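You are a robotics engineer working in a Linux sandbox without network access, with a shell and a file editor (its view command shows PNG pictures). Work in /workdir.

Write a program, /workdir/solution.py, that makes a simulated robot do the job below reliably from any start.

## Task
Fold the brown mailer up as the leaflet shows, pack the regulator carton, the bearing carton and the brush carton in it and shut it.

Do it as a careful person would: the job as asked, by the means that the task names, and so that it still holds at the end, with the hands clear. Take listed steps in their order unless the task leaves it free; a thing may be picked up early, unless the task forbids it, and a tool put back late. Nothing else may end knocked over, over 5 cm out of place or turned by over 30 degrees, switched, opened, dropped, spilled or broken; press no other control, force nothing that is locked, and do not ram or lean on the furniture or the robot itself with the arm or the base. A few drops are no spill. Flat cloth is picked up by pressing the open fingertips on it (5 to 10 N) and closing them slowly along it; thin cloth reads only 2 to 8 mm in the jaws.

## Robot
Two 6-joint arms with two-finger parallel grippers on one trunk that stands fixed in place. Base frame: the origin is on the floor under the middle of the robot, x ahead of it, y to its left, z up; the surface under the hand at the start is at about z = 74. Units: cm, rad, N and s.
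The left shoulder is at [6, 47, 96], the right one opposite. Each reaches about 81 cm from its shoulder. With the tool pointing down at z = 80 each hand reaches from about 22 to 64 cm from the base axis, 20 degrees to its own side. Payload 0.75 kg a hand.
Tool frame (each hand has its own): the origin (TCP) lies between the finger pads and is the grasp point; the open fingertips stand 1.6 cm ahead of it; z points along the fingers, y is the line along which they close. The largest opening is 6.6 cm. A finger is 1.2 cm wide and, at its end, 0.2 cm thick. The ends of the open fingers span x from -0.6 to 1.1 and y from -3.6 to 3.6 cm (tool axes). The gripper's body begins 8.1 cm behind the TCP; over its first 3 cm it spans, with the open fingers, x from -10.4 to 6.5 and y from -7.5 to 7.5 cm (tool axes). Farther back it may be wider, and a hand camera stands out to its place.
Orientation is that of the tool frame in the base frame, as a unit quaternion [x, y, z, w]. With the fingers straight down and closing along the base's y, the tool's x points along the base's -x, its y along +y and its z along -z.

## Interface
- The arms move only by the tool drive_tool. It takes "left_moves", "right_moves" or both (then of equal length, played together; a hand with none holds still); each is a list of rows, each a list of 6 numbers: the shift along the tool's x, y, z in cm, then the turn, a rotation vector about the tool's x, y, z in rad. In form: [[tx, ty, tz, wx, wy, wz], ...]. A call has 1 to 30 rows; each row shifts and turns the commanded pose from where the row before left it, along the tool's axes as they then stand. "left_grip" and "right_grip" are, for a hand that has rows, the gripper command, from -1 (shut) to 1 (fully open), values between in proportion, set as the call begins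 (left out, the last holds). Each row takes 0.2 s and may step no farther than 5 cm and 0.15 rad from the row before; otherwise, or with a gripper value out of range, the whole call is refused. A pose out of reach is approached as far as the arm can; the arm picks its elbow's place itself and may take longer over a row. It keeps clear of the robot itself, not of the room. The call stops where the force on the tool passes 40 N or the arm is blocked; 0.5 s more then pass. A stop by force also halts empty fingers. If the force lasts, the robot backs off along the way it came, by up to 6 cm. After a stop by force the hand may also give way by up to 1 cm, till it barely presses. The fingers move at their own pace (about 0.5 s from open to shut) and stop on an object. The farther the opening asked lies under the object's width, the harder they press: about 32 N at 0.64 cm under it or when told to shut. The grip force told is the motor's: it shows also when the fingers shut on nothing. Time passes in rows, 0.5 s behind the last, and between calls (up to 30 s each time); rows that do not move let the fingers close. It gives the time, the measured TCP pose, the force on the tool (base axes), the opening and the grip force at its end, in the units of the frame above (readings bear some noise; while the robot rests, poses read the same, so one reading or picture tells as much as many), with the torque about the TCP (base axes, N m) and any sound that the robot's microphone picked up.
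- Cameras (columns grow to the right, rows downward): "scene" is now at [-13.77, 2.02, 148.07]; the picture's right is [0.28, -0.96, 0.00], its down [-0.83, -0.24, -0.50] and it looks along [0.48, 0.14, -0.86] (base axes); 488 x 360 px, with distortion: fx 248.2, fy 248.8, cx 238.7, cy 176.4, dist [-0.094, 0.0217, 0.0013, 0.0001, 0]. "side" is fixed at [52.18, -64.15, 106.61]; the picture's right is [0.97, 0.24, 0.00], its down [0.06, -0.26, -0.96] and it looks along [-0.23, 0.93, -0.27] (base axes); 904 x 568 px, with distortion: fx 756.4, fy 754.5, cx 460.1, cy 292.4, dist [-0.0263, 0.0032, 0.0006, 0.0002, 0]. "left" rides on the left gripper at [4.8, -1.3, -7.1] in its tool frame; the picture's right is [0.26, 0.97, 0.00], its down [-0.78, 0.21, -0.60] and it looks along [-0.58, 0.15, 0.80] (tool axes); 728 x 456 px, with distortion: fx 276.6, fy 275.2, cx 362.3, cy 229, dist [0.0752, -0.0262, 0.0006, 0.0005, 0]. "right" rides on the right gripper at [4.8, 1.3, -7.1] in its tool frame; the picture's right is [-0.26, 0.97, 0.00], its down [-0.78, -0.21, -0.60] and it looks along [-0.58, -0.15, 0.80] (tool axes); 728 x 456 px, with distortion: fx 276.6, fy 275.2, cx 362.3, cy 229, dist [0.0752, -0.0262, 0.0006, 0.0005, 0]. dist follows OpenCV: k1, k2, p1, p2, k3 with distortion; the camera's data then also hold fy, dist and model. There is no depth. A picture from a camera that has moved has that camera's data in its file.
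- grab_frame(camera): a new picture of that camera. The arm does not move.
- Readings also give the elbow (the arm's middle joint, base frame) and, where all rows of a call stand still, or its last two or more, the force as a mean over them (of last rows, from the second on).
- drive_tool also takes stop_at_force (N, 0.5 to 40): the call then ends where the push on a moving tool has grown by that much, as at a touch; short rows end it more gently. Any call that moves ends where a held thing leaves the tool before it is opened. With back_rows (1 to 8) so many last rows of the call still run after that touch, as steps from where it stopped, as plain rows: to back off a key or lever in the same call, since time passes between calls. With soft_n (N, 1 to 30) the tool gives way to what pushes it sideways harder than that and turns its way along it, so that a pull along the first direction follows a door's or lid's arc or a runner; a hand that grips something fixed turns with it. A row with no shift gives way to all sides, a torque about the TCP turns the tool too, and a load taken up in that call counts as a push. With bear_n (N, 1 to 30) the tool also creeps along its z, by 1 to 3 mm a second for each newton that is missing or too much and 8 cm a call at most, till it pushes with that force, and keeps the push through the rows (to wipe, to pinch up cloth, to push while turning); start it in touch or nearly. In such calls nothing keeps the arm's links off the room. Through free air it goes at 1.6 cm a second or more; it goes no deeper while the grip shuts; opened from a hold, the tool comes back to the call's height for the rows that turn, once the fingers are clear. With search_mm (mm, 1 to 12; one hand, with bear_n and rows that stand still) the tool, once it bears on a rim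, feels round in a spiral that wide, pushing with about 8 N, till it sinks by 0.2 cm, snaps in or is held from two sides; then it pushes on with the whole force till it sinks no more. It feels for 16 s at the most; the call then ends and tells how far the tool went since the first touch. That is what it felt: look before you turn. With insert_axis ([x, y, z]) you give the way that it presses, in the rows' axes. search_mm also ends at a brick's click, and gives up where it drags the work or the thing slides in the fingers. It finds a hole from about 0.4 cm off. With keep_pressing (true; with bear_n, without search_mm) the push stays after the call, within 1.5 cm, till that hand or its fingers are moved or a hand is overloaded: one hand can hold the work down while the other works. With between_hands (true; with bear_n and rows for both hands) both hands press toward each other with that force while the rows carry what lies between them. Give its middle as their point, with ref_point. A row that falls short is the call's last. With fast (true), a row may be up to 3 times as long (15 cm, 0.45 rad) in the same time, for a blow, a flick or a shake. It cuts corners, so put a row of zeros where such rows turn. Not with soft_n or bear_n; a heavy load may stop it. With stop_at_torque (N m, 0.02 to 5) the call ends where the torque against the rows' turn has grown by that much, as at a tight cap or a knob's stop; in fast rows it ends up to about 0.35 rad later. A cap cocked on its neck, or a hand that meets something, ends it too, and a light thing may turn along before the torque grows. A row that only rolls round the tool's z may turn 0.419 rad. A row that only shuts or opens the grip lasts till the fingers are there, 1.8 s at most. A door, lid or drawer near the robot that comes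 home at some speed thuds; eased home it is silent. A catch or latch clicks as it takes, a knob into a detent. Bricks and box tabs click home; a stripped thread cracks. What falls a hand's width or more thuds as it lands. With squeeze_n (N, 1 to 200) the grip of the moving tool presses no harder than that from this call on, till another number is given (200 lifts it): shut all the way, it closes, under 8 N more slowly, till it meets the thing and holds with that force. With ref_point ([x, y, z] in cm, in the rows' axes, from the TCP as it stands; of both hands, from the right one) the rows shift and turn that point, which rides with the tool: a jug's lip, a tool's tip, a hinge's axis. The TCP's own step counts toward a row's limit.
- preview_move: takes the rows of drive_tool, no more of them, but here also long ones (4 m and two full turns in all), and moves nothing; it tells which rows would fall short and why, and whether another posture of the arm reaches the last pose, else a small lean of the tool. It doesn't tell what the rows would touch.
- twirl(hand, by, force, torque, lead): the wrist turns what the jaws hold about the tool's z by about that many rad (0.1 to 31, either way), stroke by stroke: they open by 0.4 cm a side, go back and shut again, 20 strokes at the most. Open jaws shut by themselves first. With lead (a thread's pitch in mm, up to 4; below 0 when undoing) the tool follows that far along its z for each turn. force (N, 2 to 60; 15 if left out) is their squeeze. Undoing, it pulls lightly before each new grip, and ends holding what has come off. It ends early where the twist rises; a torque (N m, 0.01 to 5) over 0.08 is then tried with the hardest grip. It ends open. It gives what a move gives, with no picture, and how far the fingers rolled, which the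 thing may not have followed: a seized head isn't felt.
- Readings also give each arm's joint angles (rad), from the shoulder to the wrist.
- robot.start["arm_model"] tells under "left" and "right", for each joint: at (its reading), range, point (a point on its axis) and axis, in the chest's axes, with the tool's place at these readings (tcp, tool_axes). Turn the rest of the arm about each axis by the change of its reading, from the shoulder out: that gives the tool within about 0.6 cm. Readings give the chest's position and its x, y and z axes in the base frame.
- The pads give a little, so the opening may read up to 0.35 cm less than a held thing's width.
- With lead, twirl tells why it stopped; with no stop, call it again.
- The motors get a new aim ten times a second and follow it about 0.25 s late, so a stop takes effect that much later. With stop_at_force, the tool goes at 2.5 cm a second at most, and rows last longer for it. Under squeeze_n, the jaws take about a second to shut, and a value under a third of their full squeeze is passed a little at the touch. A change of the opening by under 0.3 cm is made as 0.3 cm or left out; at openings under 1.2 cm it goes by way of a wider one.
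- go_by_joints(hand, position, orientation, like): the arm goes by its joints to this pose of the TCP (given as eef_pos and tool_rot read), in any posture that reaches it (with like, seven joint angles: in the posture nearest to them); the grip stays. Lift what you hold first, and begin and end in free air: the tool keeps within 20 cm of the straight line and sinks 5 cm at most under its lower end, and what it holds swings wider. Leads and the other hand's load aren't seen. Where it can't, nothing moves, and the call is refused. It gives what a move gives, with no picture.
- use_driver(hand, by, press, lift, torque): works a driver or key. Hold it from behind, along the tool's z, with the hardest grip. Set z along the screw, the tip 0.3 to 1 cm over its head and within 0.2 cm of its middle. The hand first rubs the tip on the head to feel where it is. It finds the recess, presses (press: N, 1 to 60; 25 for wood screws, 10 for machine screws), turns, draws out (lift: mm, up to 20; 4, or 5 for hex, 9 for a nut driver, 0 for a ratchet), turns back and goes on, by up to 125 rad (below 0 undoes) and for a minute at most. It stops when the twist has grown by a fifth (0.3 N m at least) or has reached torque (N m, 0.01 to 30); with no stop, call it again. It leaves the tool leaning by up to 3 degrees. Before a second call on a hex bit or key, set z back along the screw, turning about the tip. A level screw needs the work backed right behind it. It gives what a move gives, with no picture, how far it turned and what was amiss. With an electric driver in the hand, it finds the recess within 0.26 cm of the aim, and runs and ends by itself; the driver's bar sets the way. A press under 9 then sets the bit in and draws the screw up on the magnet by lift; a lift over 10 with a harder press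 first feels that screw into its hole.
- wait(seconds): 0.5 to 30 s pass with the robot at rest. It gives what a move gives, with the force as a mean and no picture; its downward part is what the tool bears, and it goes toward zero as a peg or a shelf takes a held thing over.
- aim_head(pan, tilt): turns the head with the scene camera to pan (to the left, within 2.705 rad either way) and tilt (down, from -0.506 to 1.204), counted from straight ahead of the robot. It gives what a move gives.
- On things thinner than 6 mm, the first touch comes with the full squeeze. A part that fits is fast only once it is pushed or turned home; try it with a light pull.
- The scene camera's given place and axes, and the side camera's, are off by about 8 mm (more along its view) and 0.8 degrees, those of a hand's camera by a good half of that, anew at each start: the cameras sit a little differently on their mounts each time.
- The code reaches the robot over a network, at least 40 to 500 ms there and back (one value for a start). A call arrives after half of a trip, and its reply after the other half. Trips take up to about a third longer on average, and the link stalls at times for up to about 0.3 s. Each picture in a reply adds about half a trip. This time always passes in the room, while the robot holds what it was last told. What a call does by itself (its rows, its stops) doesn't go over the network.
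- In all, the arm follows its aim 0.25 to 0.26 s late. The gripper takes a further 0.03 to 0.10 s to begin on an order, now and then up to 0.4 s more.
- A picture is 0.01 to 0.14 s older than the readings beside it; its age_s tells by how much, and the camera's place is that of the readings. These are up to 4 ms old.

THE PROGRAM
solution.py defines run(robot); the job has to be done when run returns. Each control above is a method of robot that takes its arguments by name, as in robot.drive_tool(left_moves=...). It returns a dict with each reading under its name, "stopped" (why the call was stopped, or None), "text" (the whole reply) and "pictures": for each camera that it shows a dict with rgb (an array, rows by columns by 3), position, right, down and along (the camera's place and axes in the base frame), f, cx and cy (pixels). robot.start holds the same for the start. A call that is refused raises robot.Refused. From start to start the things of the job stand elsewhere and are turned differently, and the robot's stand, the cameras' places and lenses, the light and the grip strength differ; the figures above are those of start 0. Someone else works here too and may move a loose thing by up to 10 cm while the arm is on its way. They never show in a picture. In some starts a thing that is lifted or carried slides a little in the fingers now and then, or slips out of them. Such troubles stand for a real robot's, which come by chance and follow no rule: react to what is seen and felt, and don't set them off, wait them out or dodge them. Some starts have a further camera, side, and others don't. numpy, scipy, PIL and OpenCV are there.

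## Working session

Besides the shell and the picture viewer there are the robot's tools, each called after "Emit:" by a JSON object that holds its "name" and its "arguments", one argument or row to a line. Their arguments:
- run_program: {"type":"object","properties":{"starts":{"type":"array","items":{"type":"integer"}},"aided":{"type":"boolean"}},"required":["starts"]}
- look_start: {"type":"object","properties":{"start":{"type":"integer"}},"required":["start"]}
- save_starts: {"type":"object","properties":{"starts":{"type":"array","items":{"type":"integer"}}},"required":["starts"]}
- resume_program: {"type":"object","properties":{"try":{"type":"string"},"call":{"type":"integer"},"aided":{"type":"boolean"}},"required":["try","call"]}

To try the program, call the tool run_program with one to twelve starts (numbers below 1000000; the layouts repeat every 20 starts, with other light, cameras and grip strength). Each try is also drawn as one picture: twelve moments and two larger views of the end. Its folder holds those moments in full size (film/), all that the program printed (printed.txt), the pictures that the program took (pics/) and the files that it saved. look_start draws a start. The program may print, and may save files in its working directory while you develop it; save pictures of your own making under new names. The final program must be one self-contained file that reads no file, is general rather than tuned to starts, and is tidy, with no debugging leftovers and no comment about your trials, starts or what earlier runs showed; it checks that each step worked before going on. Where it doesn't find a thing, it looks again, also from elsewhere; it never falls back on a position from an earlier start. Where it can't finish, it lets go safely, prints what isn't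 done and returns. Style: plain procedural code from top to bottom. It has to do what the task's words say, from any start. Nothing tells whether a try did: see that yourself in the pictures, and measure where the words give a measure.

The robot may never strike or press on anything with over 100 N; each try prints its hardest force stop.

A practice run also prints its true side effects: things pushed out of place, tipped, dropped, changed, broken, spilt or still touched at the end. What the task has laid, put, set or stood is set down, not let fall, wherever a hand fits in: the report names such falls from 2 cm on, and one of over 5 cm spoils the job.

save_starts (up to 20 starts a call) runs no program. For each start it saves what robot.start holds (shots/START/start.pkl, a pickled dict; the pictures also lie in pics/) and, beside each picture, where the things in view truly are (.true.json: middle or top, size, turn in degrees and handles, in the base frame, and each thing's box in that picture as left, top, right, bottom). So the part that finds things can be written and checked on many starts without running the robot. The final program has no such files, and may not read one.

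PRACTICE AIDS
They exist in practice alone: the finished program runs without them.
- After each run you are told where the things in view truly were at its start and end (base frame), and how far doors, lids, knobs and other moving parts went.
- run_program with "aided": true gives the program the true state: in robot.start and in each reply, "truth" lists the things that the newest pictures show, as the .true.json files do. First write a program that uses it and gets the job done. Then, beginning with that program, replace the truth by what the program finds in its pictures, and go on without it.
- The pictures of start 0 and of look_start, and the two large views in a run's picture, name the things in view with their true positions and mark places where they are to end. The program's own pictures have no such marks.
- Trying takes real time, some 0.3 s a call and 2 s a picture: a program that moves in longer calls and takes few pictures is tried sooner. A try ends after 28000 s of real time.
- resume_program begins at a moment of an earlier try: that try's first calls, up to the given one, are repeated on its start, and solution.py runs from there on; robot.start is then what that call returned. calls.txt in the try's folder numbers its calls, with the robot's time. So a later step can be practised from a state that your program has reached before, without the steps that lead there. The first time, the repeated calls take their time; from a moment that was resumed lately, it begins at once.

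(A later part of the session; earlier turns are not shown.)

View /workdir/runs/051_start0/film.png

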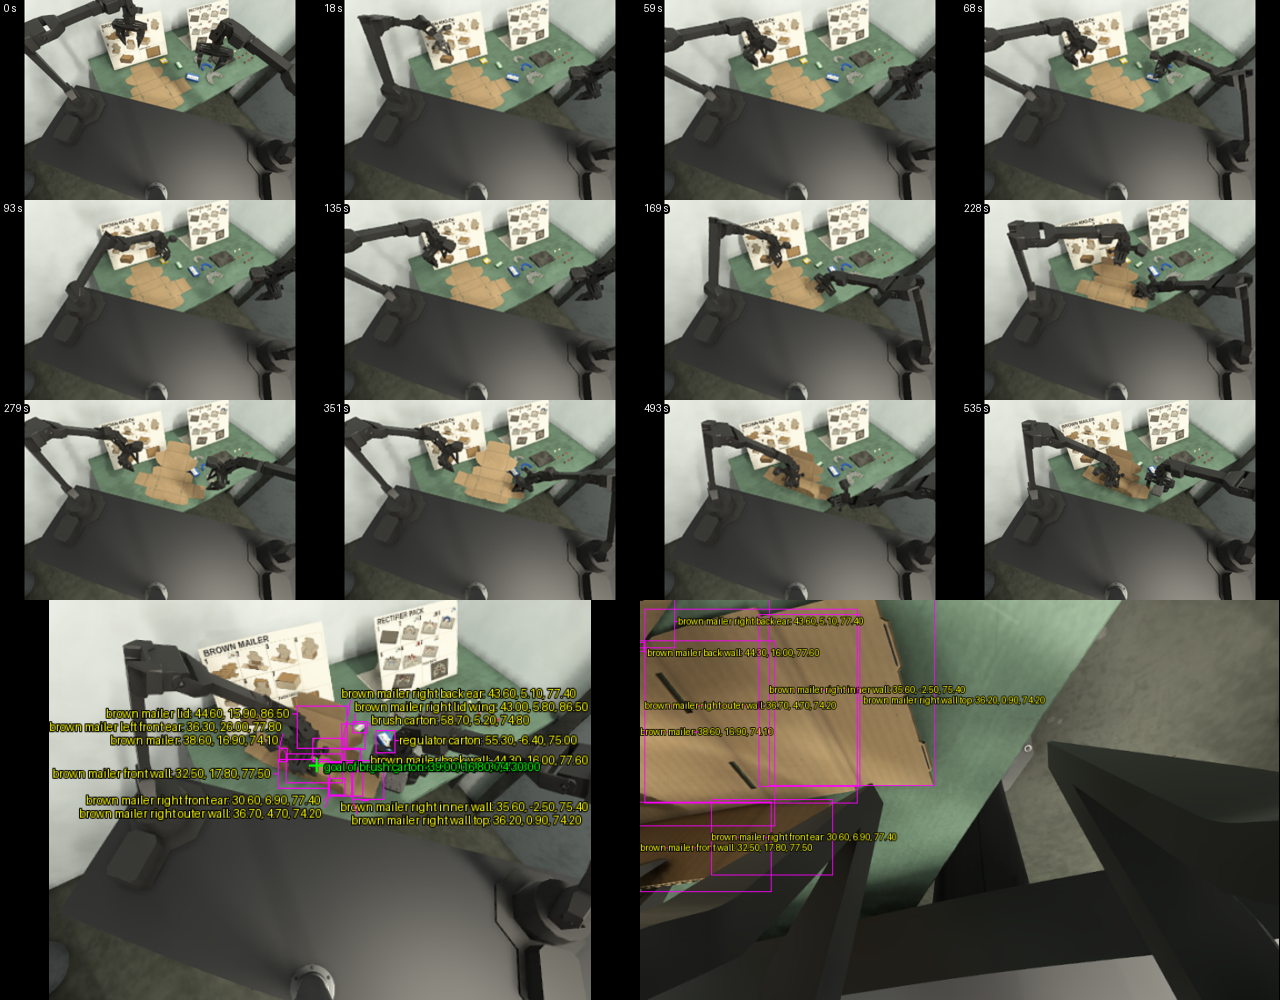

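```bash
cd /workdir && cut -c1-230 runs/051_start10/log.txt | sed -n '/MARK g /,/MARK box/p' | sed "s/'//g;s/  */ /g" | grep -v "^ down" | cut -c1-170
```

```text
MARK g 132 t 267.0
 view 27 right points=100.0 share=0.3 back=49.4 front=13.1 [ 39.49 7.6 -90.56] err [-0.31 -0.3 -0.56]
 view 28 left points=152.0 share=0.5 back=50.4 lid=0.6 [ 39.55 7.43 -90.57] err [-0.25 -0.47 -0.57]
 143 152 [39.8, 7.9, 74.1] -90.0 0 fw=13.7 bw=136.3 rfe=1.2 rbe=-2.2 lbe=-1.9 rwt=1.7 riw=18.8 liw=14.1 lwt=-1.1 llw=1.2 l=1.7 tf=14.2
 145 14 137 [-4.4 1.1 4.4] F [10.1, -1.0, 6.2] [39.8, 7.9, 74.1] -90.0 0 fw=13.7 bw=140.9 rfe=1.2 rbe=-7.9 lbe=-7.8
 146 22 139 [-4.4 0.9 4.1] F [11.8, 0.6, 12.8] [39.8, 7.9, 74.1] -90.0 0 fw=13.7 bw=143.4 rfe=1.2 rbe=-12.2 lbe=-12.2
 147 28 142 [-4.4 0.7 3.9] F [15.1, 0.2, 16.5] [39.8, 8.0, 74.1] -90.0 0 fw=13.7 bw=146.0 rfe=1.2 rbe=-18.5 lbe=-18.5
 148 31 144 [-4.4 0.5 3.7] F [17.0, -2.0, 20.8] [39.8, 8.0, 74.1] -90.0 0 fw=13.7 bw=148.2 rfe=1.2 rbe=-24.4 lbe=-24.4
 149 31 147 [-4.4 0.4 3.5] F [15.5, -2.7, 19.0] [39.8, 8.0, 74.1] -90.0 0 fw=13.7 bw=150.0 rfe=1.2 rbe=-29.6 lbe=-29.6
 150 31 149 [-4.5 0.3 3.4] F [14.4, -0.4, 19.8] [39.8, 8.0, 74.1] -90.0 0 fw=13.7 bw=151.3 rfe=1.2 rbe=-35.1 lbe=-35.1
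 151 31 150 [-4.5 0.2 3.2] F [15.3, -3.1, 18.4] [39.7, 8.0, 74.1] -90.0 0 fw=13.7 bw=153.0 rfe=1.2 rbe=-41.9 lbe=-41.9
 151 top [39.7, 8.0, 74.1] -90.0 0 fw=13.7 bw=153.0 rfe=1.2 rbe=-41.9 lbe=-41.9 rwt=1.7 riw=18.8 liw=14.1 lwt=-1.1 llw=1.2 l=1.7 tf=14.2
 152 free [39.7, 8.0, 74.1] -90.0 0 fw=13.7 bw=77.4 rfe=1.2 rbe=-22.2 lbe=-22.2 rwt=1.8 riw=18.8 liw=14.1 lwt=-1.1 llw=-1.0 l=0.5 tf=12.2
MARK d 153 t 301.1
 view 29 left points=160.0 share=0.5 back=77.5 front=13.7 backearL=-23.1 [ 39.48 7.42 -90.29] err [-0.22 -0.58 -1.29]
 162 40 [39.7, 8.0, 74.2] -90.0 0 fw=39.1 bw=77.4 rfe=1.1 rbe=-22.1 lbe=-22.2 rwt=1.8 riw=18.8 liw=14.4 lwt=-1.1 llw=-1.0 l=0.5 tf=12.2
 163 110 [39.8, 8.0, 74.1] -90.0 0 fw=96.1 bw=80.9 rbe=-22.1 lbe=-22.2 rwt=1.8 riw=18.8 liw=14.4 lwt=-1.1 llw=-1.0 l=0.5 tf=12.2
 164 free [39.8, 8.0, 74.2] -90.0 0 fw=46.5 bw=80.9 rbe=-22.1 lbe=-22.2 rwt=1.8 riw=18.8 liw=14.4 lwt=-1.1 llw=-1.0 l=0.5 tf=12.2
 166 150 [39.8, 8.0, 74.1] -90.0 0 fw=136.5 bw=80.9 rfe=-1.7 rbe=-22.1 lfe=-1.0 lbe=-22.1 rwt=1.8 riw=18.8 liw=14.4 lwt=-1.1 llw=-1.0 l=0.5 tf=12.2
 168 14 142 [ 4.1 -0.7 4.1] F [-3.8, -6.7, 6.6] [39.8, 8.0, 74.1] -90.0 0 fw=143.5 bw=80.9 rfe=-13.8 rbe=-22.1 lfe=-13.8 lbe=-22.1
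 169 22 143 [ 4.1 -0.6 4. ] F [-6.9, -6.7, 8.9] [39.8, 8.0, 74.1] -90.0 0 fw=144.7 bw=80.9 rfe=-16.4 rbe=-22.1 lfe=-16.4 lbe=-22.1
 170 28 144 [ 4.1 -0.5 3.8] F [-8.4, -7.6, 12.3] [39.8, 8.0, 74.1] -90.0 0 fw=146.7 bw=80.9 rfe=-20.3 rbe=-22.1 lfe=-20.3 lbe=-22.1
 170 top [39.8, 8.0, 74.1] -90.0 0 fw=146.7 bw=80.9 rfe=-20.3 rbe=-22.1 lfe=-20.3 lbe=-22.1 rwt=1.8 riw=18.8 liw=14.4 lwt=-1.1 llw=-1.0 l=0.5 tf=12.2
 171 free [39.8, 8.0, 74.1] -90.0 0 fw=82.2 bw=80.9 rfe=-7.7 rbe=-22.1 lfe=-7.7 lbe=-22.1 rwt=1.8 riw=18.7 liw=14.4 lwt=-1.1 llw=-1.0 l=0.5 tf=12.2
MARK f 171 t 340.3
 view 30 left points=188.0 share=0.6 back=81.0 front=81.4 backearL=-23.0 frontearL=-8.3 [ 39.49 7.46 -90.43] err [-0.31 -0.54 -0.43]
 177 30 [39.8, 8.0, 74.2] -90.0 0 bw=80.9 rbe=-22.1 lbe=18.5
 178 90 [39.8, 8.0, 74.2] -90.0 0 bw=80.9 rbe=-22.1 lbe=83.5
 179 135 [39.8, 8.0, 74.2] -90.0 0 bw=75.3 rbe=-22.1 lbe=140.6
 180 160 [39.8, 8.0, 74.2] -90.0 0 bw=75.3 rbe=-22.1 lbe=170.8
 181 free [39.8, 8.0, 74.2] -90.0 0 bw=75.3 rbe=-22.0 lbe=87.5
 184 30 [39.8, 8.0, 74.2] -90.0 0 fw=87.9 rfe=-7.7 lfe=21.2
 185 90 [39.8, 8.0, 74.2] -90.0 0 fw=84.7 rfe=-7.7 lfe=85.2
 186 135 [39.8, 8.0, 74.2] -90.0 0 fw=73.2 rfe=-7.7 lfe=134.3
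 187 160 [39.8, 8.0, 74.2] -90.0 0 fw=68.5 rfe=-7.7 lfe=163.4
 188 free [39.8, 8.0, 74.2] -90.0 0 fw=68.5 rfe=-7.7 lfe=83.4
MARK e2 188 t 379.4
 view 31 left points=224.0 share=0.7 back=75.9 front=68.1 [ 39.48 7.7 -90.51] err [-0.32 -0.3 -0.51]
 194 held 0.23 [39.8, 8.0, 74.2] -90.0 0 fw=89.7 bw=75.8 rfe=-7.6 rbe=-22.0 lfe=83.4 lbe=87.4 rwt=1.8 riw=18.7 liw=14.5 lwt=-1.0 llw=-1.0 l=0.5 tf=12.2
 195 pressed [39.8, 8.0, 74.1] -90.0 0 fw=89.4 bw=75.8 rfe=-7.6 rbe=-21.9 lfe=83.4 lbe=87.4 rwt=1.8 riw=18.7 liw=14.5 lwt=-1.0 llw=-1.0 l=0.5 tf=12.2
 view 32 right points=94.0 share=0.4 back=75.8 backearR=-23.0 frontearR=-7.7 [ 39.58 7.7 -90.54] err [-0.22 -0.3 -0.54]
 201 30 [39.8, 8.0, 74.2] -90.0 0 bw=86.5 rbe=19.3 lbe=87.4
 202 90 [39.8, 8.0, 74.2] -90.0 0 bw=88.9 rbe=83.4 lbe=87.4
 203 135 [39.8, 8.0, 74.2] -90.0 0 bw=69.1 rbe=135.3 lbe=87.4
 204 160 [39.8, 8.0, 74.2] -90.0 0 bw=60.7 rbe=158.0 lbe=87.4
 205 free [39.8, 8.0, 74.2] -90.0 0 bw=60.7 rbe=80.6 lbe=87.4
 208 30 [39.8, 8.0, 74.2] -90.0 0 fw=89.5 rfe=22.7 lfe=83.4
 209 90 [39.8, 8.0, 74.2] -90.0 0 fw=89.6 rfe=91.2 lfe=83.4
 210 135 [39.8, 8.0, 74.2] -90.0 0 fw=89.5 rfe=145.2 lfe=83.4
 211 160 [39.8, 8.0, 74.2] -90.0 0 fw=89.0 rfe=167.7 lfe=83.4
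 212 free [39.8, 8.0, 74.2] -90.0 0 fw=89.0 rfe=87.2 lfe=83.4
MARK e4 212 t 430.4
 view 33 right points=119.0 share=0.4 back=64.2 [ 39.48 7.34 -90.19] err [-0.32 -0.66 -0.19]
 216 low [39.8, 8.1, 74.1] -89.0 0 fw=89.2 bw=63.8 rwt=2.8 riw=28.3 liw=14.5 lwt=-1.0
 218 pinch 0.2 [16. -2.2 4.4] [39.8, 8.1, 74.2] -89.0 0 fw=89.6 bw=64.8 row=9.4 rwt=15.2 riw=63.9 liw=14.5 lwt=-1.0
 219 60 [39.6, 8.0, 74.3] -90.0 1 fw=91.1 bw=64.8 row=61.5 low=1.2 rfe=88.1 rbe=80.5 lfe=83.4 lbe=87.4 rwt=2.2 riw=24.4 liw=14.5 lwt=-1.0
 220 90 [39.8, 8.1, 74.3] -90.0 1 fw=90.7 bw=64.8 row=86.4 low=1.4 rfe=89.3 rbe=87.7 lfe=83.4 lbe=87.4 rwt=-1.7 riw=5.1 liw=14.5 lwt=-1.0
 222 free [39.7, 8.0, 74.2] -90.0 0 fw=89.4 bw=65.3 row=39.5 low=0.7 rfe=87.2 rbe=80.6 lfe=83.4 lbe=87.4 rwt=3.2 riw=26.1 liw=14.5 lwt=-1.0
 225 pushed [39.7, 8.0, 74.2] -90.0 1 fw=90.1 bw=90.5 row=39.5 low=0.7 rfe=87.2 rbe=80.6 lfe=83.4 lbe=87.4 rwt=3.2 riw=26.1 liw=14.5 lwt=-1.0 llw=-0.9 l=3.1 tf=12.1
 226 free [39.7, 8.0, 74.2] -90.0 0 fw=89.6 bw=88.7 row=39.5 low=0.7 rwt=3.2 riw=26.1 liw=14.6 lwt=-1.0
MARK rb 227 t 467.7
 230 first w 6.58 0.0 [ 9.6 -2.2 9. ] [39.7, 8.0, 74.2] -90.0 0 fw=89.6 bw=85.4 row=89.0 low=0.6 rfe=89.4 rbe=89.4 lfe=83.3 lbe=87.4 rwt=7.6 riw=39.5 liw=14.6 lwt=-1.0
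 231 flat w 6.58 0.1 [ 6.8 -1.9 7. ] [39.7, 8.0, 74.2] -90.0 0 fw=89.6 bw=85.3 row=90.4 low=0.6 rfe=90.0 rbe=90.0 lfe=83.3 lbe=87.4 rwt=16.4 riw=71.1 liw=14.6 lwt=-1.0
 232 5.7 w 5.69 0.1 [ 6.3 -2. 5.5] [39.7, 8.0, 74.2] -90.0 0 fw=89.7 bw=85.3 row=90.3 low=0.6 rfe=89.8 rbe=89.9 lfe=83.3 lbe=87.3 rwt=15.8 riw=92.7 liw=14.6 lwt=-1.0
 233 4.8 w 4.8 0.3 [ 6.5 -2.2 3.5] [39.7, 8.0, 74.2] -90.0 0 fw=89.6 bw=85.3 row=86.7 low=0.6 rfe=89.3 rbe=89.0 lfe=83.3 lbe=87.3 rwt=13.2 riw=120.8 liw=14.6 lwt=-1.0
 234 4.0 w 4.11 0.7 [ 6.9 -2.3 2.4] [39.7, 8.0, 74.2] -90.0 0 fw=89.7 bw=85.2 row=89.4 low=0.6 rfe=89.5 rbe=89.4 lfe=83.3 lbe=87.3 rwt=12.2 riw=134.3 liw=14.6 lwt=-1.0
 235 3.2 w 3.13 1.9 [ 7.1 -2.2 2. ] [39.7, 8.0, 74.1] -90.0 0 fw=89.6 bw=85.3 row=90.3 low=0.6 rfe=90.0 rbe=89.9 lfe=83.3 lbe=87.3 rwt=18.2 riw=136.8 liw=14.6 lwt=-1.0
 236 shut w 0.82 24.3 [ 8.3 -2.7 1.7] [39.4, 7.8, 74.2] -92.0 0 fw=89.7 bw=85.4 row=90.5 low=0.6 rfe=90.0 rbe=90.0 lfe=83.3 lbe=87.3 rwt=55.3 riw=123.9 liw=14.6 lwt=-1.0
 237 wait w 0.82 24.1 [ 8.4 -2.7 1.7] [39.4, 7.8, 74.2] -92.0 0 fw=89.8 bw=85.4 row=90.4 low=0.6 rfe=89.9 rbe=89.9 lfe=83.3 lbe=87.3 rwt=58.0 riw=121.5 liw=14.6 lwt=-1.0
 238 eased w 0.87 9.2 [ 8.4 -2.9 1.8] [39.4, 7.8, 74.2] -92.0 0 fw=89.8 bw=85.5 row=90.4 low=0.6 rfe=89.9 rbe=89.9 lfe=83.3 lbe=87.3 rwt=59.1 riw=120.4 liw=14.6 lwt=-1.0
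 239 down w 0.89 9.3 [ 8.4 -2.8 1.6] [39.4, 7.8, 74.1] -92.0 0 fw=89.8 bw=85.5 row=90.4 low=0.6 rfe=90.0 rbe=90.0 lfe=83.3 lbe=87.3 rwt=60.1 riw=119.6 liw=14.6 lwt=-1.0
 240 down w 0.89 8.8 [ 8.4 -2.8 1.6] [39.4, 7.8, 74.1] -92.0 0 fw=89.8 bw=85.5 row=90.4 low=0.6 rfe=90.0 rbe=90.0 lfe=83.3 lbe=87.3 rwt=60.4 riw=119.2 liw=14.6 lwt=-1.0
 241 down w 0.9 7.5 [ 8.4 -2.7 1. ] [39.4, 7.8, 74.1] -92.0 0 fw=89.8 bw=85.5 row=90.4 low=0.6 rfe=90.0 rbe=90.0 lfe=83.3 lbe=87.3 rwt=60.5 riw=119.1 liw=14.6 lwt=-1.0
 242 opened w 3.52 0.5 [ 8.7 -2.8 1.5] [39.4, 7.8, 74.2] -92.0 0 fw=90.0 bw=85.5 row=89.9 low=0.6 rfe=89.5 rbe=89.5 lfe=83.3 lbe=87.3 rwt=50.5 riw=118.7 liw=14.6 lwt=-1.0
 243 free [39.4, 7.8, 74.2] -92.0 0 fw=90.1 bw=85.5 row=51.4 low=0.6 rfe=87.2 rbe=83.1 lfe=83.3 lbe=87.3 rwt=33.0 riw=75.2 liw=14.6 lwt=-1.0 llw=-0.9 l=1.2 tf=12.1
 245 on [ 8.54 -2.2 7.29] [39.4, 7.8, 74.2] -92.0 0 fw=90.2 bw=85.5 row=48.7 low=0.6 rwt=34.1 riw=83.3 liw=14.6 lwt=-1.0
 246 10 [ 8.57 -2.19 7.22] [39.4, 7.8, 74.2] -92.0 0 fw=90.2 bw=85.5 row=48.5 low=0.6 rwt=34.1 riw=84.3 liw=14.6 lwt=-1.0
 247 20 [ 8.57 -2.18 7.1 ] [39.4, 7.8, 74.1] -92.0 0 fw=90.1 bw=85.5 row=48.3 low=0.6 rwt=34.2 riw=84.8 liw=14.6 lwt=-1.0
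 248 seated [39.4, 7.8, 74.2] -92.0 0 fw=90.3 bw=85.5 row=48.5 low=0.6 rwt=33.1 riw=75.2 liw=14.6 lwt=-1.0
MARK s2 248 t 502.7
 view 34 right points=35.0 share=0.1 [ 38.97 6.84 -92.07] err [-0.43 -0.96 -0.07]
 254 held 0.26 [39.3, 7.7, 74.2] -92.0 0 fw=90.0 bw=85.3 row=44.4 low=0.6 rfe=87.1 rbe=81.3 lfe=83.3 lbe=87.3 rwt=34.0 riw=82.1 liw=14.6 lwt=-0.9 llw=-0.8 l=1.2 tf=12.1
 255 pressed [39.3, 7.7, 74.2] -92.0 0 fw=90.0 bw=85.3 row=44.4 low=0.6 rfe=87.1 rbe=81.3 lfe=83.3 lbe=87.3 rwt=34.0 riw=82.1 liw=14.6 lwt=-0.9 llw=-0.8 l=1.2 tf=12.1
 256 left alone [39.3, 7.7, 74.1] -92.0 0 fw=90.1 bw=85.3 row=44.3 low=0.6 rfe=87.1 rbe=81.3 lfe=83.3 lbe=87.3 rwt=34.0 riw=82.1 liw=14.6 lwt=-0.9 llw=-0.8 l=1.2 tf=12.1
 view 35 left points=128.0 share=0.4 [ 38.9 8.06 -94.11] err [-0.4 0.36 -2.11]
 261 low [39.3, 7.7, 74.1] -92.0 0 fw=90.1 bw=85.3 row=44.3 rwt=34.0 riw=82.1 liw=22.1 lwt=0.6
 263 pinch 0.2 [-15.6 -1.5 6. ] [39.3, 7.6, 74.1] -93.0 0 fw=89.9 bw=85.3 row=44.2 rwt=33.9 riw=81.9 liw=89.6
 264 60 [39.2, 7.7, 74.1] -92.0 0 fw=89.9 bw=85.3 row=43.9 low=33.9 rfe=87.1 rbe=81.1 lfe=84.5 lbe=87.3 rwt=33.8 riw=81.8 liw=60.4 lwt=5.4
 265 90 [39.2, 7.7, 74.1] -92.0 0 fw=90.0 bw=85.3 row=43.9 low=55.2 rfe=87.1 rbe=81.1 lfe=87.0 lbe=87.3 rwt=33.8 riw=81.8 liw=58.8 lwt=5.4
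 267 free [39.2, 7.7, 74.1] -92.0 0 fw=90.1 bw=85.2 row=43.9 low=23.5 rfe=87.1 rbe=81.0 lfe=83.5 lbe=87.3 rwt=33.8 riw=81.9 liw=45.8 lwt=1.3
MARK s3 267 t 548.7
 270 first w 6.54 0.1 [-10. -2.3 9. ] [39.3, 7.7, 74.1] -92.0 0 fw=90.0 bw=85.2 row=43.8 low=54.1 rfe=87.1 rbe=81.0 lfe=86.9 lbe=87.2 rwt=33.8 riw=81.8 liw=85.8 lwt=8.9
 271 flat w 6.46 0.1 [-5.9 -2. 8.9] [39.3, 7.7, 74.1] -92.0 0 fw=89.8 bw=85.2 row=43.8 low=80.9 rfe=87.1 rbe=81.0 lfe=88.8 lbe=88.1 rwt=33.8 riw=81.5 liw=74.1 lwt=11.3
 272 5.7 w 5.47 0.1 [-4.6 -2. 7.7] [39.3, 7.7, 74.1] -92.0 0 fw=89.8 bw=85.2 row=43.8 low=88.9 rfe=87.1 rbe=81.1 lfe=89.4 lbe=89.4 rwt=33.8 riw=81.6 liw=56.3 lwt=95.9
273 l aim [-6.59 -2.48 3.35] err [1.92 0.45 4.13] F [-1. -0. 6.] w 4.81 stopped in row 4 (left hand): the force on the tool passed its limit at 45 N (the readings are fro
 273 4.8 w 4.81 0.5 [-4.7 -2. 7.5] [39.3, 7.7, 74.1] -92.0 0 fw=89.8 bw=85.2 row=43.7 low=90.5 rfe=87.1 rbe=81.6 lfe=93.2 lbe=92.7 rwt=33.8 riw=81.6 liw=53.9 lwt=96.0
274 l aim [-7. -2.47 2.23] err [2.71 0.51 3.42] F [ 1. -0. 1.] w 3.98 stopped in row 9 (left hand): the force on the tool passed its limit at 40 N (the readings are from 
 274 4.0 w 3.98 0.1 [-4.3 -2. 5.7] [39.2, 7.8, 74.2] -92.0 0 fw=89.9 bw=89.0 row=43.4 low=88.4 rfe=87.1 rbe=84.8 lfe=89.4 lbe=89.4 rwt=33.8 riw=81.8 liw=61.2 lwt=87.5
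275 l aim [-7.4 -2.46 1.6 ] err [2.65 0.55 3.72] F [0. 0. 3.] w 3.13 stopped in row 8 (left hand): the force on the tool passed its limit at 40 N (the readings are from a
 275 3.2 w 3.13 0.1 [-4.8 -1.9 5.3] [39.3, 7.8, 74.2] -92.0 0 fw=89.8 bw=88.8 row=43.2 low=89.0 rfe=87.1 rbe=84.6 lfe=89.4 lbe=89.4 rwt=33.8 riw=81.7 liw=54.1 lwt=97.8
 276 shut w 0.0 19.4 [-7.5 -2.9 5.8] [38.2, 8.9, 74.4] -91.0 2 fw=89.5 bw=88.8 row=43.2 low=88.4 rfe=87.1 rbe=84.1 lfe=89.4 lbe=89.4 rwt=33.8 riw=79.8 liw=76.5 lwt=79.3
 277 wait w 0.0 19.0 [-7.5 -3. 5.8] [38.2, 9.0, 74.5] -91.0 2 fw=89.4 bw=88.8 row=43.2 low=88.4 rfe=87.1 rbe=84.1 lfe=89.4 lbe=89.4 rwt=33.8 riw=79.7 liw=77.4 lwt=78.5
 278 eased w 0.0 19.0 [-7.6 -3. 5.9] [38.2, 9.0, 74.5] -91.0 2 fw=89.4 bw=88.8 row=43.2 low=88.4 rfe=87.1 rbe=84.1 lfe=89.4 lbe=89.4 rwt=33.8 riw=79.5 liw=77.7 lwt=78.2
 279 down w 0.0 19.1 [-7.5 -3. 5.4] [38.2, 8.8, 74.4] -91.0 2 fw=89.3 bw=88.8 row=42.5 low=88.7 rfe=87.1 rbe=83.8 lfe=89.4 lbe=89.4 rwt=33.8 riw=80.3 liw=69.5 lwt=87.4
 280 down w 0.0 19.0 [-7.5 -3. 5.2] [38.3, 8.8, 74.4] -91.0 1 fw=89.1 bw=88.8 row=42.0 low=89.1 rfe=87.1 rbe=83.6 lfe=89.4 lbe=89.4 rwt=33.8 riw=81.0 liw=58.7 lwt=98.5
 281 down w 0.0 18.7 [-7.5 -3.1 5.1] [38.4, 8.7, 74.4] -90.0 2 fw=89.1 bw=88.8 row=41.6 low=89.1 rfe=87.1 rbe=83.6 lfe=89.4 lbe=89.4 rwt=33.8 riw=81.4 liw=58.5 lwt=99.0
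282 l aim [-8.4 -2.42 2.2 ] err [ 2.54 -0.86 3.05] F [-1. -0. 4.] w 3.48 stopped in row 4 (left hand): the force on the tool passed its limit at 50 N (the readings are fr
 282 opened w 3.48 0.0 [-5.9 -3.3 5.3] [38.2, 9.0, 74.5] -90.0 2 fw=89.1 bw=88.1 row=41.1 low=89.1 rfe=87.1 rbe=83.5 lfe=89.4 lbe=89.4 rwt=33.8 riw=81.8 liw=56.5 lwt=98.1
 283 free [37.4, 12.2, 77.4] -91.0 19 fw=89.0 bw=88.1 row=41.2 low=85.5 rfe=86.9 rbe=83.2 lfe=89.1 lbe=89.0 rwt=33.8 riw=74.8 liw=73.7 lwt=60.8 llw=-0.8 l=1.1 tf=12.1
 285 on [-8.34 -2.47 7.27] [38.8, 9.8, 75.5] -92.0 2 fw=88.6 bw=88.1 row=40.8 low=88.0 rwt=33.8 riw=74.9 liw=98.9 lwt=54.3
 286 10 [-8.42 -2.52 7.18] [38.7, 9.8, 75.4] -92.0 2 fw=88.5 bw=88.1 row=40.7 low=88.2 rwt=33.8 riw=74.9 liw=99.1 lwt=56.0
 287 20 [-8.67 -2.94 6.56] [38.2, 9.9, 75.1] -92.0 1 fw=88.1 bw=88.1 row=39.7 low=88.4 rwt=33.8 riw=75.5 liw=97.3 lwt=60.6
 288 seated [37.8, 11.7, 76.7] -92.0 16 fw=87.5 bw=88.1 row=39.6 low=86.9 rwt=33.8 riw=74.8 liw=82.9 lwt=61.3
289 l aim [-21. -2.5 15. ] err [13.44 -2.65 -3.33] F [-2. -2. 0.] w 6.55 stopped in row 6 (left hand): the arm was blocked; the commanded pose is now the measured one
 view 36 left None [ 38.9 8.06 -94.11] err [ 2.9 -6.44 -9.11]
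MARK box 290 t 588.9
```

```bash
cd /workdir && grep -l "click" runs/*/log.txt | tr '\n' ' '; echo; for f in $(grep -l "eased" runs/*/log.txt); do echo $f; grep -E " (flat|3\.2|shut|wait|eased|down|opened|seated|on|10|20) (w |\[)|click" $f | sed "s/'//g;s/  */ /g" | sed -E 's/ (fw|bw|rfe|rbe|lfe|lbe|llw|rlw|l|tf)=[-0-9.]+//g' | cut -c1-150 | head -34; done 2>&1 | tail -120
```

```text
runs/038_start10/log.txt runs/039_start10/log.txt 
runs/039_start10/log.txt
 202 flat w 6.57 0.0 [-7. -2. 6.8] [38.2, 7.0, 74.1] -91.0 0 row=89.6 low=90.4 rwt=81.3 lwt=38.2 liw=52.2 riw=98.0
 206 3.2 w 3.24 1.1 [-7.4 -2.2 1.9] [38.2, 7.0, 74.1] -92.0 0 row=89.6 low=88.7 rwt=81.3 lwt=82.5 liw=75.7 riw=98.0
 207 shut w 0.82 25.6 [-8.6 -2.6 2. ] [38.0, 7.1, 74.2] -90.0 0 row=89.6 low=90.0 rwt=81.3 lwt=69.2 liw=110.8 riw=98.0
 208 wait w 0.82 25.4 [-8.6 -2.6 2. ] [38.0, 7.2, 74.2] -90.0 0 row=89.6 low=90.0 rwt=81.3 lwt=69.2 liw=110.9 riw=98.0
 209 eased w 0.89 9.8 [-8.6 -2.6 2. ] [38.0, 7.2, 74.2] -90.0 0 row=89.6 low=90.0 rwt=81.3 lwt=69.2 liw=110.8 riw=98.0
 210 down w 0.92 9.8 [-8.6 -2.6 1.9] [38.0, 7.2, 74.1] -90.0 0 row=89.6 low=90.0 rwt=81.3 lwt=73.2 liw=107.0 riw=98.0
 211 down w 0.92 8.2 [-8.6 -2.5 1.3] [38.0, 7.2, 74.1] -90.0 0 row=89.6 low=90.0 rwt=81.3 lwt=75.4 liw=104.8 riw=98.0
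 212 down w 0.92 8.2 [-8.6 -2.5 0.8] [38.0, 7.2, 74.1] -90.0 0 row=89.6 low=90.0 rwt=81.3 lwt=77.6 liw=102.7 riw=98.0
 213 opened w 3.51 0.1 [-8.8 -2.6 1.6] [38.0, 7.2, 74.1] -90.0 0 row=89.6 low=89.7 rwt=81.3 lwt=77.1 liw=102.1 riw=98.0
216 l aim [-8.5 -2.2 7.3] err [-0.11 -0.11 0.07] F [-1. -1. 11.] w 0.0 heard: click, click
 216 on [-8.61 -2.31 7.37] [38.0, 7.2, 74.1] -90.0 0 row=89.6 low=90.4 rwt=81.4 lwt=79.8 liw=99.5 riw=98.0
 217 10 [-8.68 -2.33 7.37] [38.0, 7.2, 74.2] -90.0 0 row=89.7 low=89.7 rwt=81.4 lwt=79.8 liw=99.5 riw=98.0
 218 20 [-8.69 -2.34 7.37] [38.0, 7.2, 74.1] -90.0 0 row=89.7 low=89.7 rwt=81.4 lwt=79.8 liw=99.5 riw=98.0
 219 seated [38.0, 7.2, 74.2] -90.0 0 row=89.7 low=89.7 rwt=81.4 lwt=79.8 liw=99.5 riw=98.0
runs/051_start10/log.txt
 down [ 0.17 -0.08 -0.22]
 down [ 0.16 -0.03 0.13]
 down [-0.09 -0.22 -0.2 ]
 down [-0.01 0.01 0.05]
 231 flat w 6.58 0.1 [ 6.8 -1.9 7. ] [39.7, 8.0, 74.2] -90.0 0 row=90.4 low=0.6 rwt=16.4 riw=71.1 liw=14.6 lwt=-1.0
 235 3.2 w 3.13 1.9 [ 7.1 -2.2 2. ] [39.7, 8.0, 74.1] -90.0 0 row=90.3 low=0.6 rwt=18.2 riw=136.8 liw=14.6 lwt=-1.0
 236 shut w 0.82 24.3 [ 8.3 -2.7 1.7] [39.4, 7.8, 74.2] -92.0 0 row=90.5 low=0.6 rwt=55.3 riw=123.9 liw=14.6 lwt=-1.0
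 237 wait w 0.82 24.1 [ 8.4 -2.7 1.7] [39.4, 7.8, 74.2] -92.0 0 row=90.4 low=0.6 rwt=58.0 riw=121.5 liw=14.6 lwt=-1.0
 238 eased w 0.87 9.2 [ 8.4 -2.9 1.8] [39.4, 7.8, 74.2] -92.0 0 row=90.4 low=0.6 rwt=59.1 riw=120.4 liw=14.6 lwt=-1.0
 239 down w 0.89 9.3 [ 8.4 -2.8 1.6] [39.4, 7.8, 74.1] -92.0 0 row=90.4 low=0.6 rwt=60.1 riw=119.6 liw=14.6 lwt=-1.0
 240 down w 0.89 8.8 [ 8.4 -2.8 1.6] [39.4, 7.8, 74.1] -92.0 0 row=90.4 low=0.6 rwt=60.4 riw=119.2 liw=14.6 lwt=-1.0
 241 down w 0.9 7.5 [ 8.4 -2.7 1. ] [39.4, 7.8, 74.1] -92.0 0 row=90.4 low=0.6 rwt=60.5 riw=119.1 liw=14.6 lwt=-1.0
 242 opened w 3.52 0.5 [ 8.7 -2.8 1.5] [39.4, 7.8, 74.2] -92.0 0 row=89.9 low=0.6 rwt=50.5 riw=118.7 liw=14.6 lwt=-1.0
 245 on [ 8.54 -2.2 7.29] [39.4, 7.8, 74.2] -92.0 0 row=48.7 low=0.6 rwt=34.1 riw=83.3 liw=14.6 lwt=-1.0
 246 10 [ 8.57 -2.19 7.22] [39.4, 7.8, 74.2] -92.0 0 row=48.5 low=0.6 rwt=34.1 riw=84.3 liw=14.6 lwt=-1.0
 247 20 [ 8.57 -2.18 7.1 ] [39.4, 7.8, 74.1] -92.0 0 row=48.3 low=0.6 rwt=34.2 riw=84.8 liw=14.6 lwt=-1.0
 248 seated [39.4, 7.8, 74.2] -92.0 0 row=48.5 low=0.6 rwt=33.1 riw=75.2 liw=14.6 lwt=-1.0
 271 flat w 6.46 0.1 [-5.9 -2. 8.9] [39.3, 7.7, 74.1] -92.0 0 row=43.8 low=80.9 rwt=33.8 riw=81.5 liw=74.1 lwt=11.3
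 275 3.2 w 3.13 0.1 [-4.8 -1.9 5.3] [39.3, 7.8, 74.2] -92.0 0 row=43.2 low=89.0 rwt=33.8 riw=81.7 liw=54.1 lwt=97.8
 276 shut w 0.0 19.4 [-7.5 -2.9 5.8] [38.2, 8.9, 74.4] -91.0 2 row=43.2 low=88.4 rwt=33.8 riw=79.8 liw=76.5 lwt=79.3
 277 wait w 0.0 19.0 [-7.5 -3. 5.8] [38.2, 9.0, 74.5] -91.0 2 row=43.2 low=88.4 rwt=33.8 riw=79.7 liw=77.4 lwt=78.5
 278 eased w 0.0 19.0 [-7.6 -3. 5.9] [38.2, 9.0, 74.5] -91.0 2 row=43.2 low=88.4 rwt=33.8 riw=79.5 liw=77.7 lwt=78.2
 279 down w 0.0 19.1 [-7.5 -3. 5.4] [38.2, 8.8, 74.4] -91.0 2 row=42.5 low=88.7 rwt=33.8 riw=80.3 liw=69.5 lwt=87.4
 280 down w 0.0 19.0 [-7.5 -3. 5.2] [38.3, 8.8, 74.4] -91.0 1 row=42.0 low=89.1 rwt=33.8 riw=81.0 liw=58.7 lwt=98.5
 281 down w 0.0 18.7 [-7.5 -3.1 5.1] [38.4, 8.7, 74.4] -90.0 2 row=41.6 low=89.1 rwt=33.8 riw=81.4 liw=58.5 lwt=99.0
 282 opened w 3.48 0.0 [-5.9 -3.3 5.3] [38.2, 9.0, 74.5] -90.0 2 row=41.1 low=89.1 rwt=33.8 riw=81.8 liw=56.5 lwt=98.1
 285 on [-8.34 -2.47 7.27] [38.8, 9.8, 75.5] -92.0 2 row=40.8 low=88.0 rwt=33.8 riw=74.9 liw=98.9 lwt=54.3
 286 10 [-8.42 -2.52 7.18] [38.7, 9.8, 75.4] -92.0 2 row=40.7 low=88.2 rwt=33.8 riw=74.9 liw=99.1 lwt=56.0
 287 20 [-8.67 -2.94 6.56] [38.2, 9.9, 75.1] -92.0 1 row=39.7 low=88.4 rwt=33.8 riw=75.5 liw=97.3 lwt=60.6
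 288 seated [37.8, 11.7, 76.7] -92.0 16 row=39.6 low=86.9 rwt=33.8 riw=74.8 liw=82.9 lwt=61.3
 down [-0.04 -0.1 -0.01]
 down [-1.89 -0.2 6.39]
 down [-0.02 0.32 0.27]
 down [ 0.21 -0.08 0.09]
```

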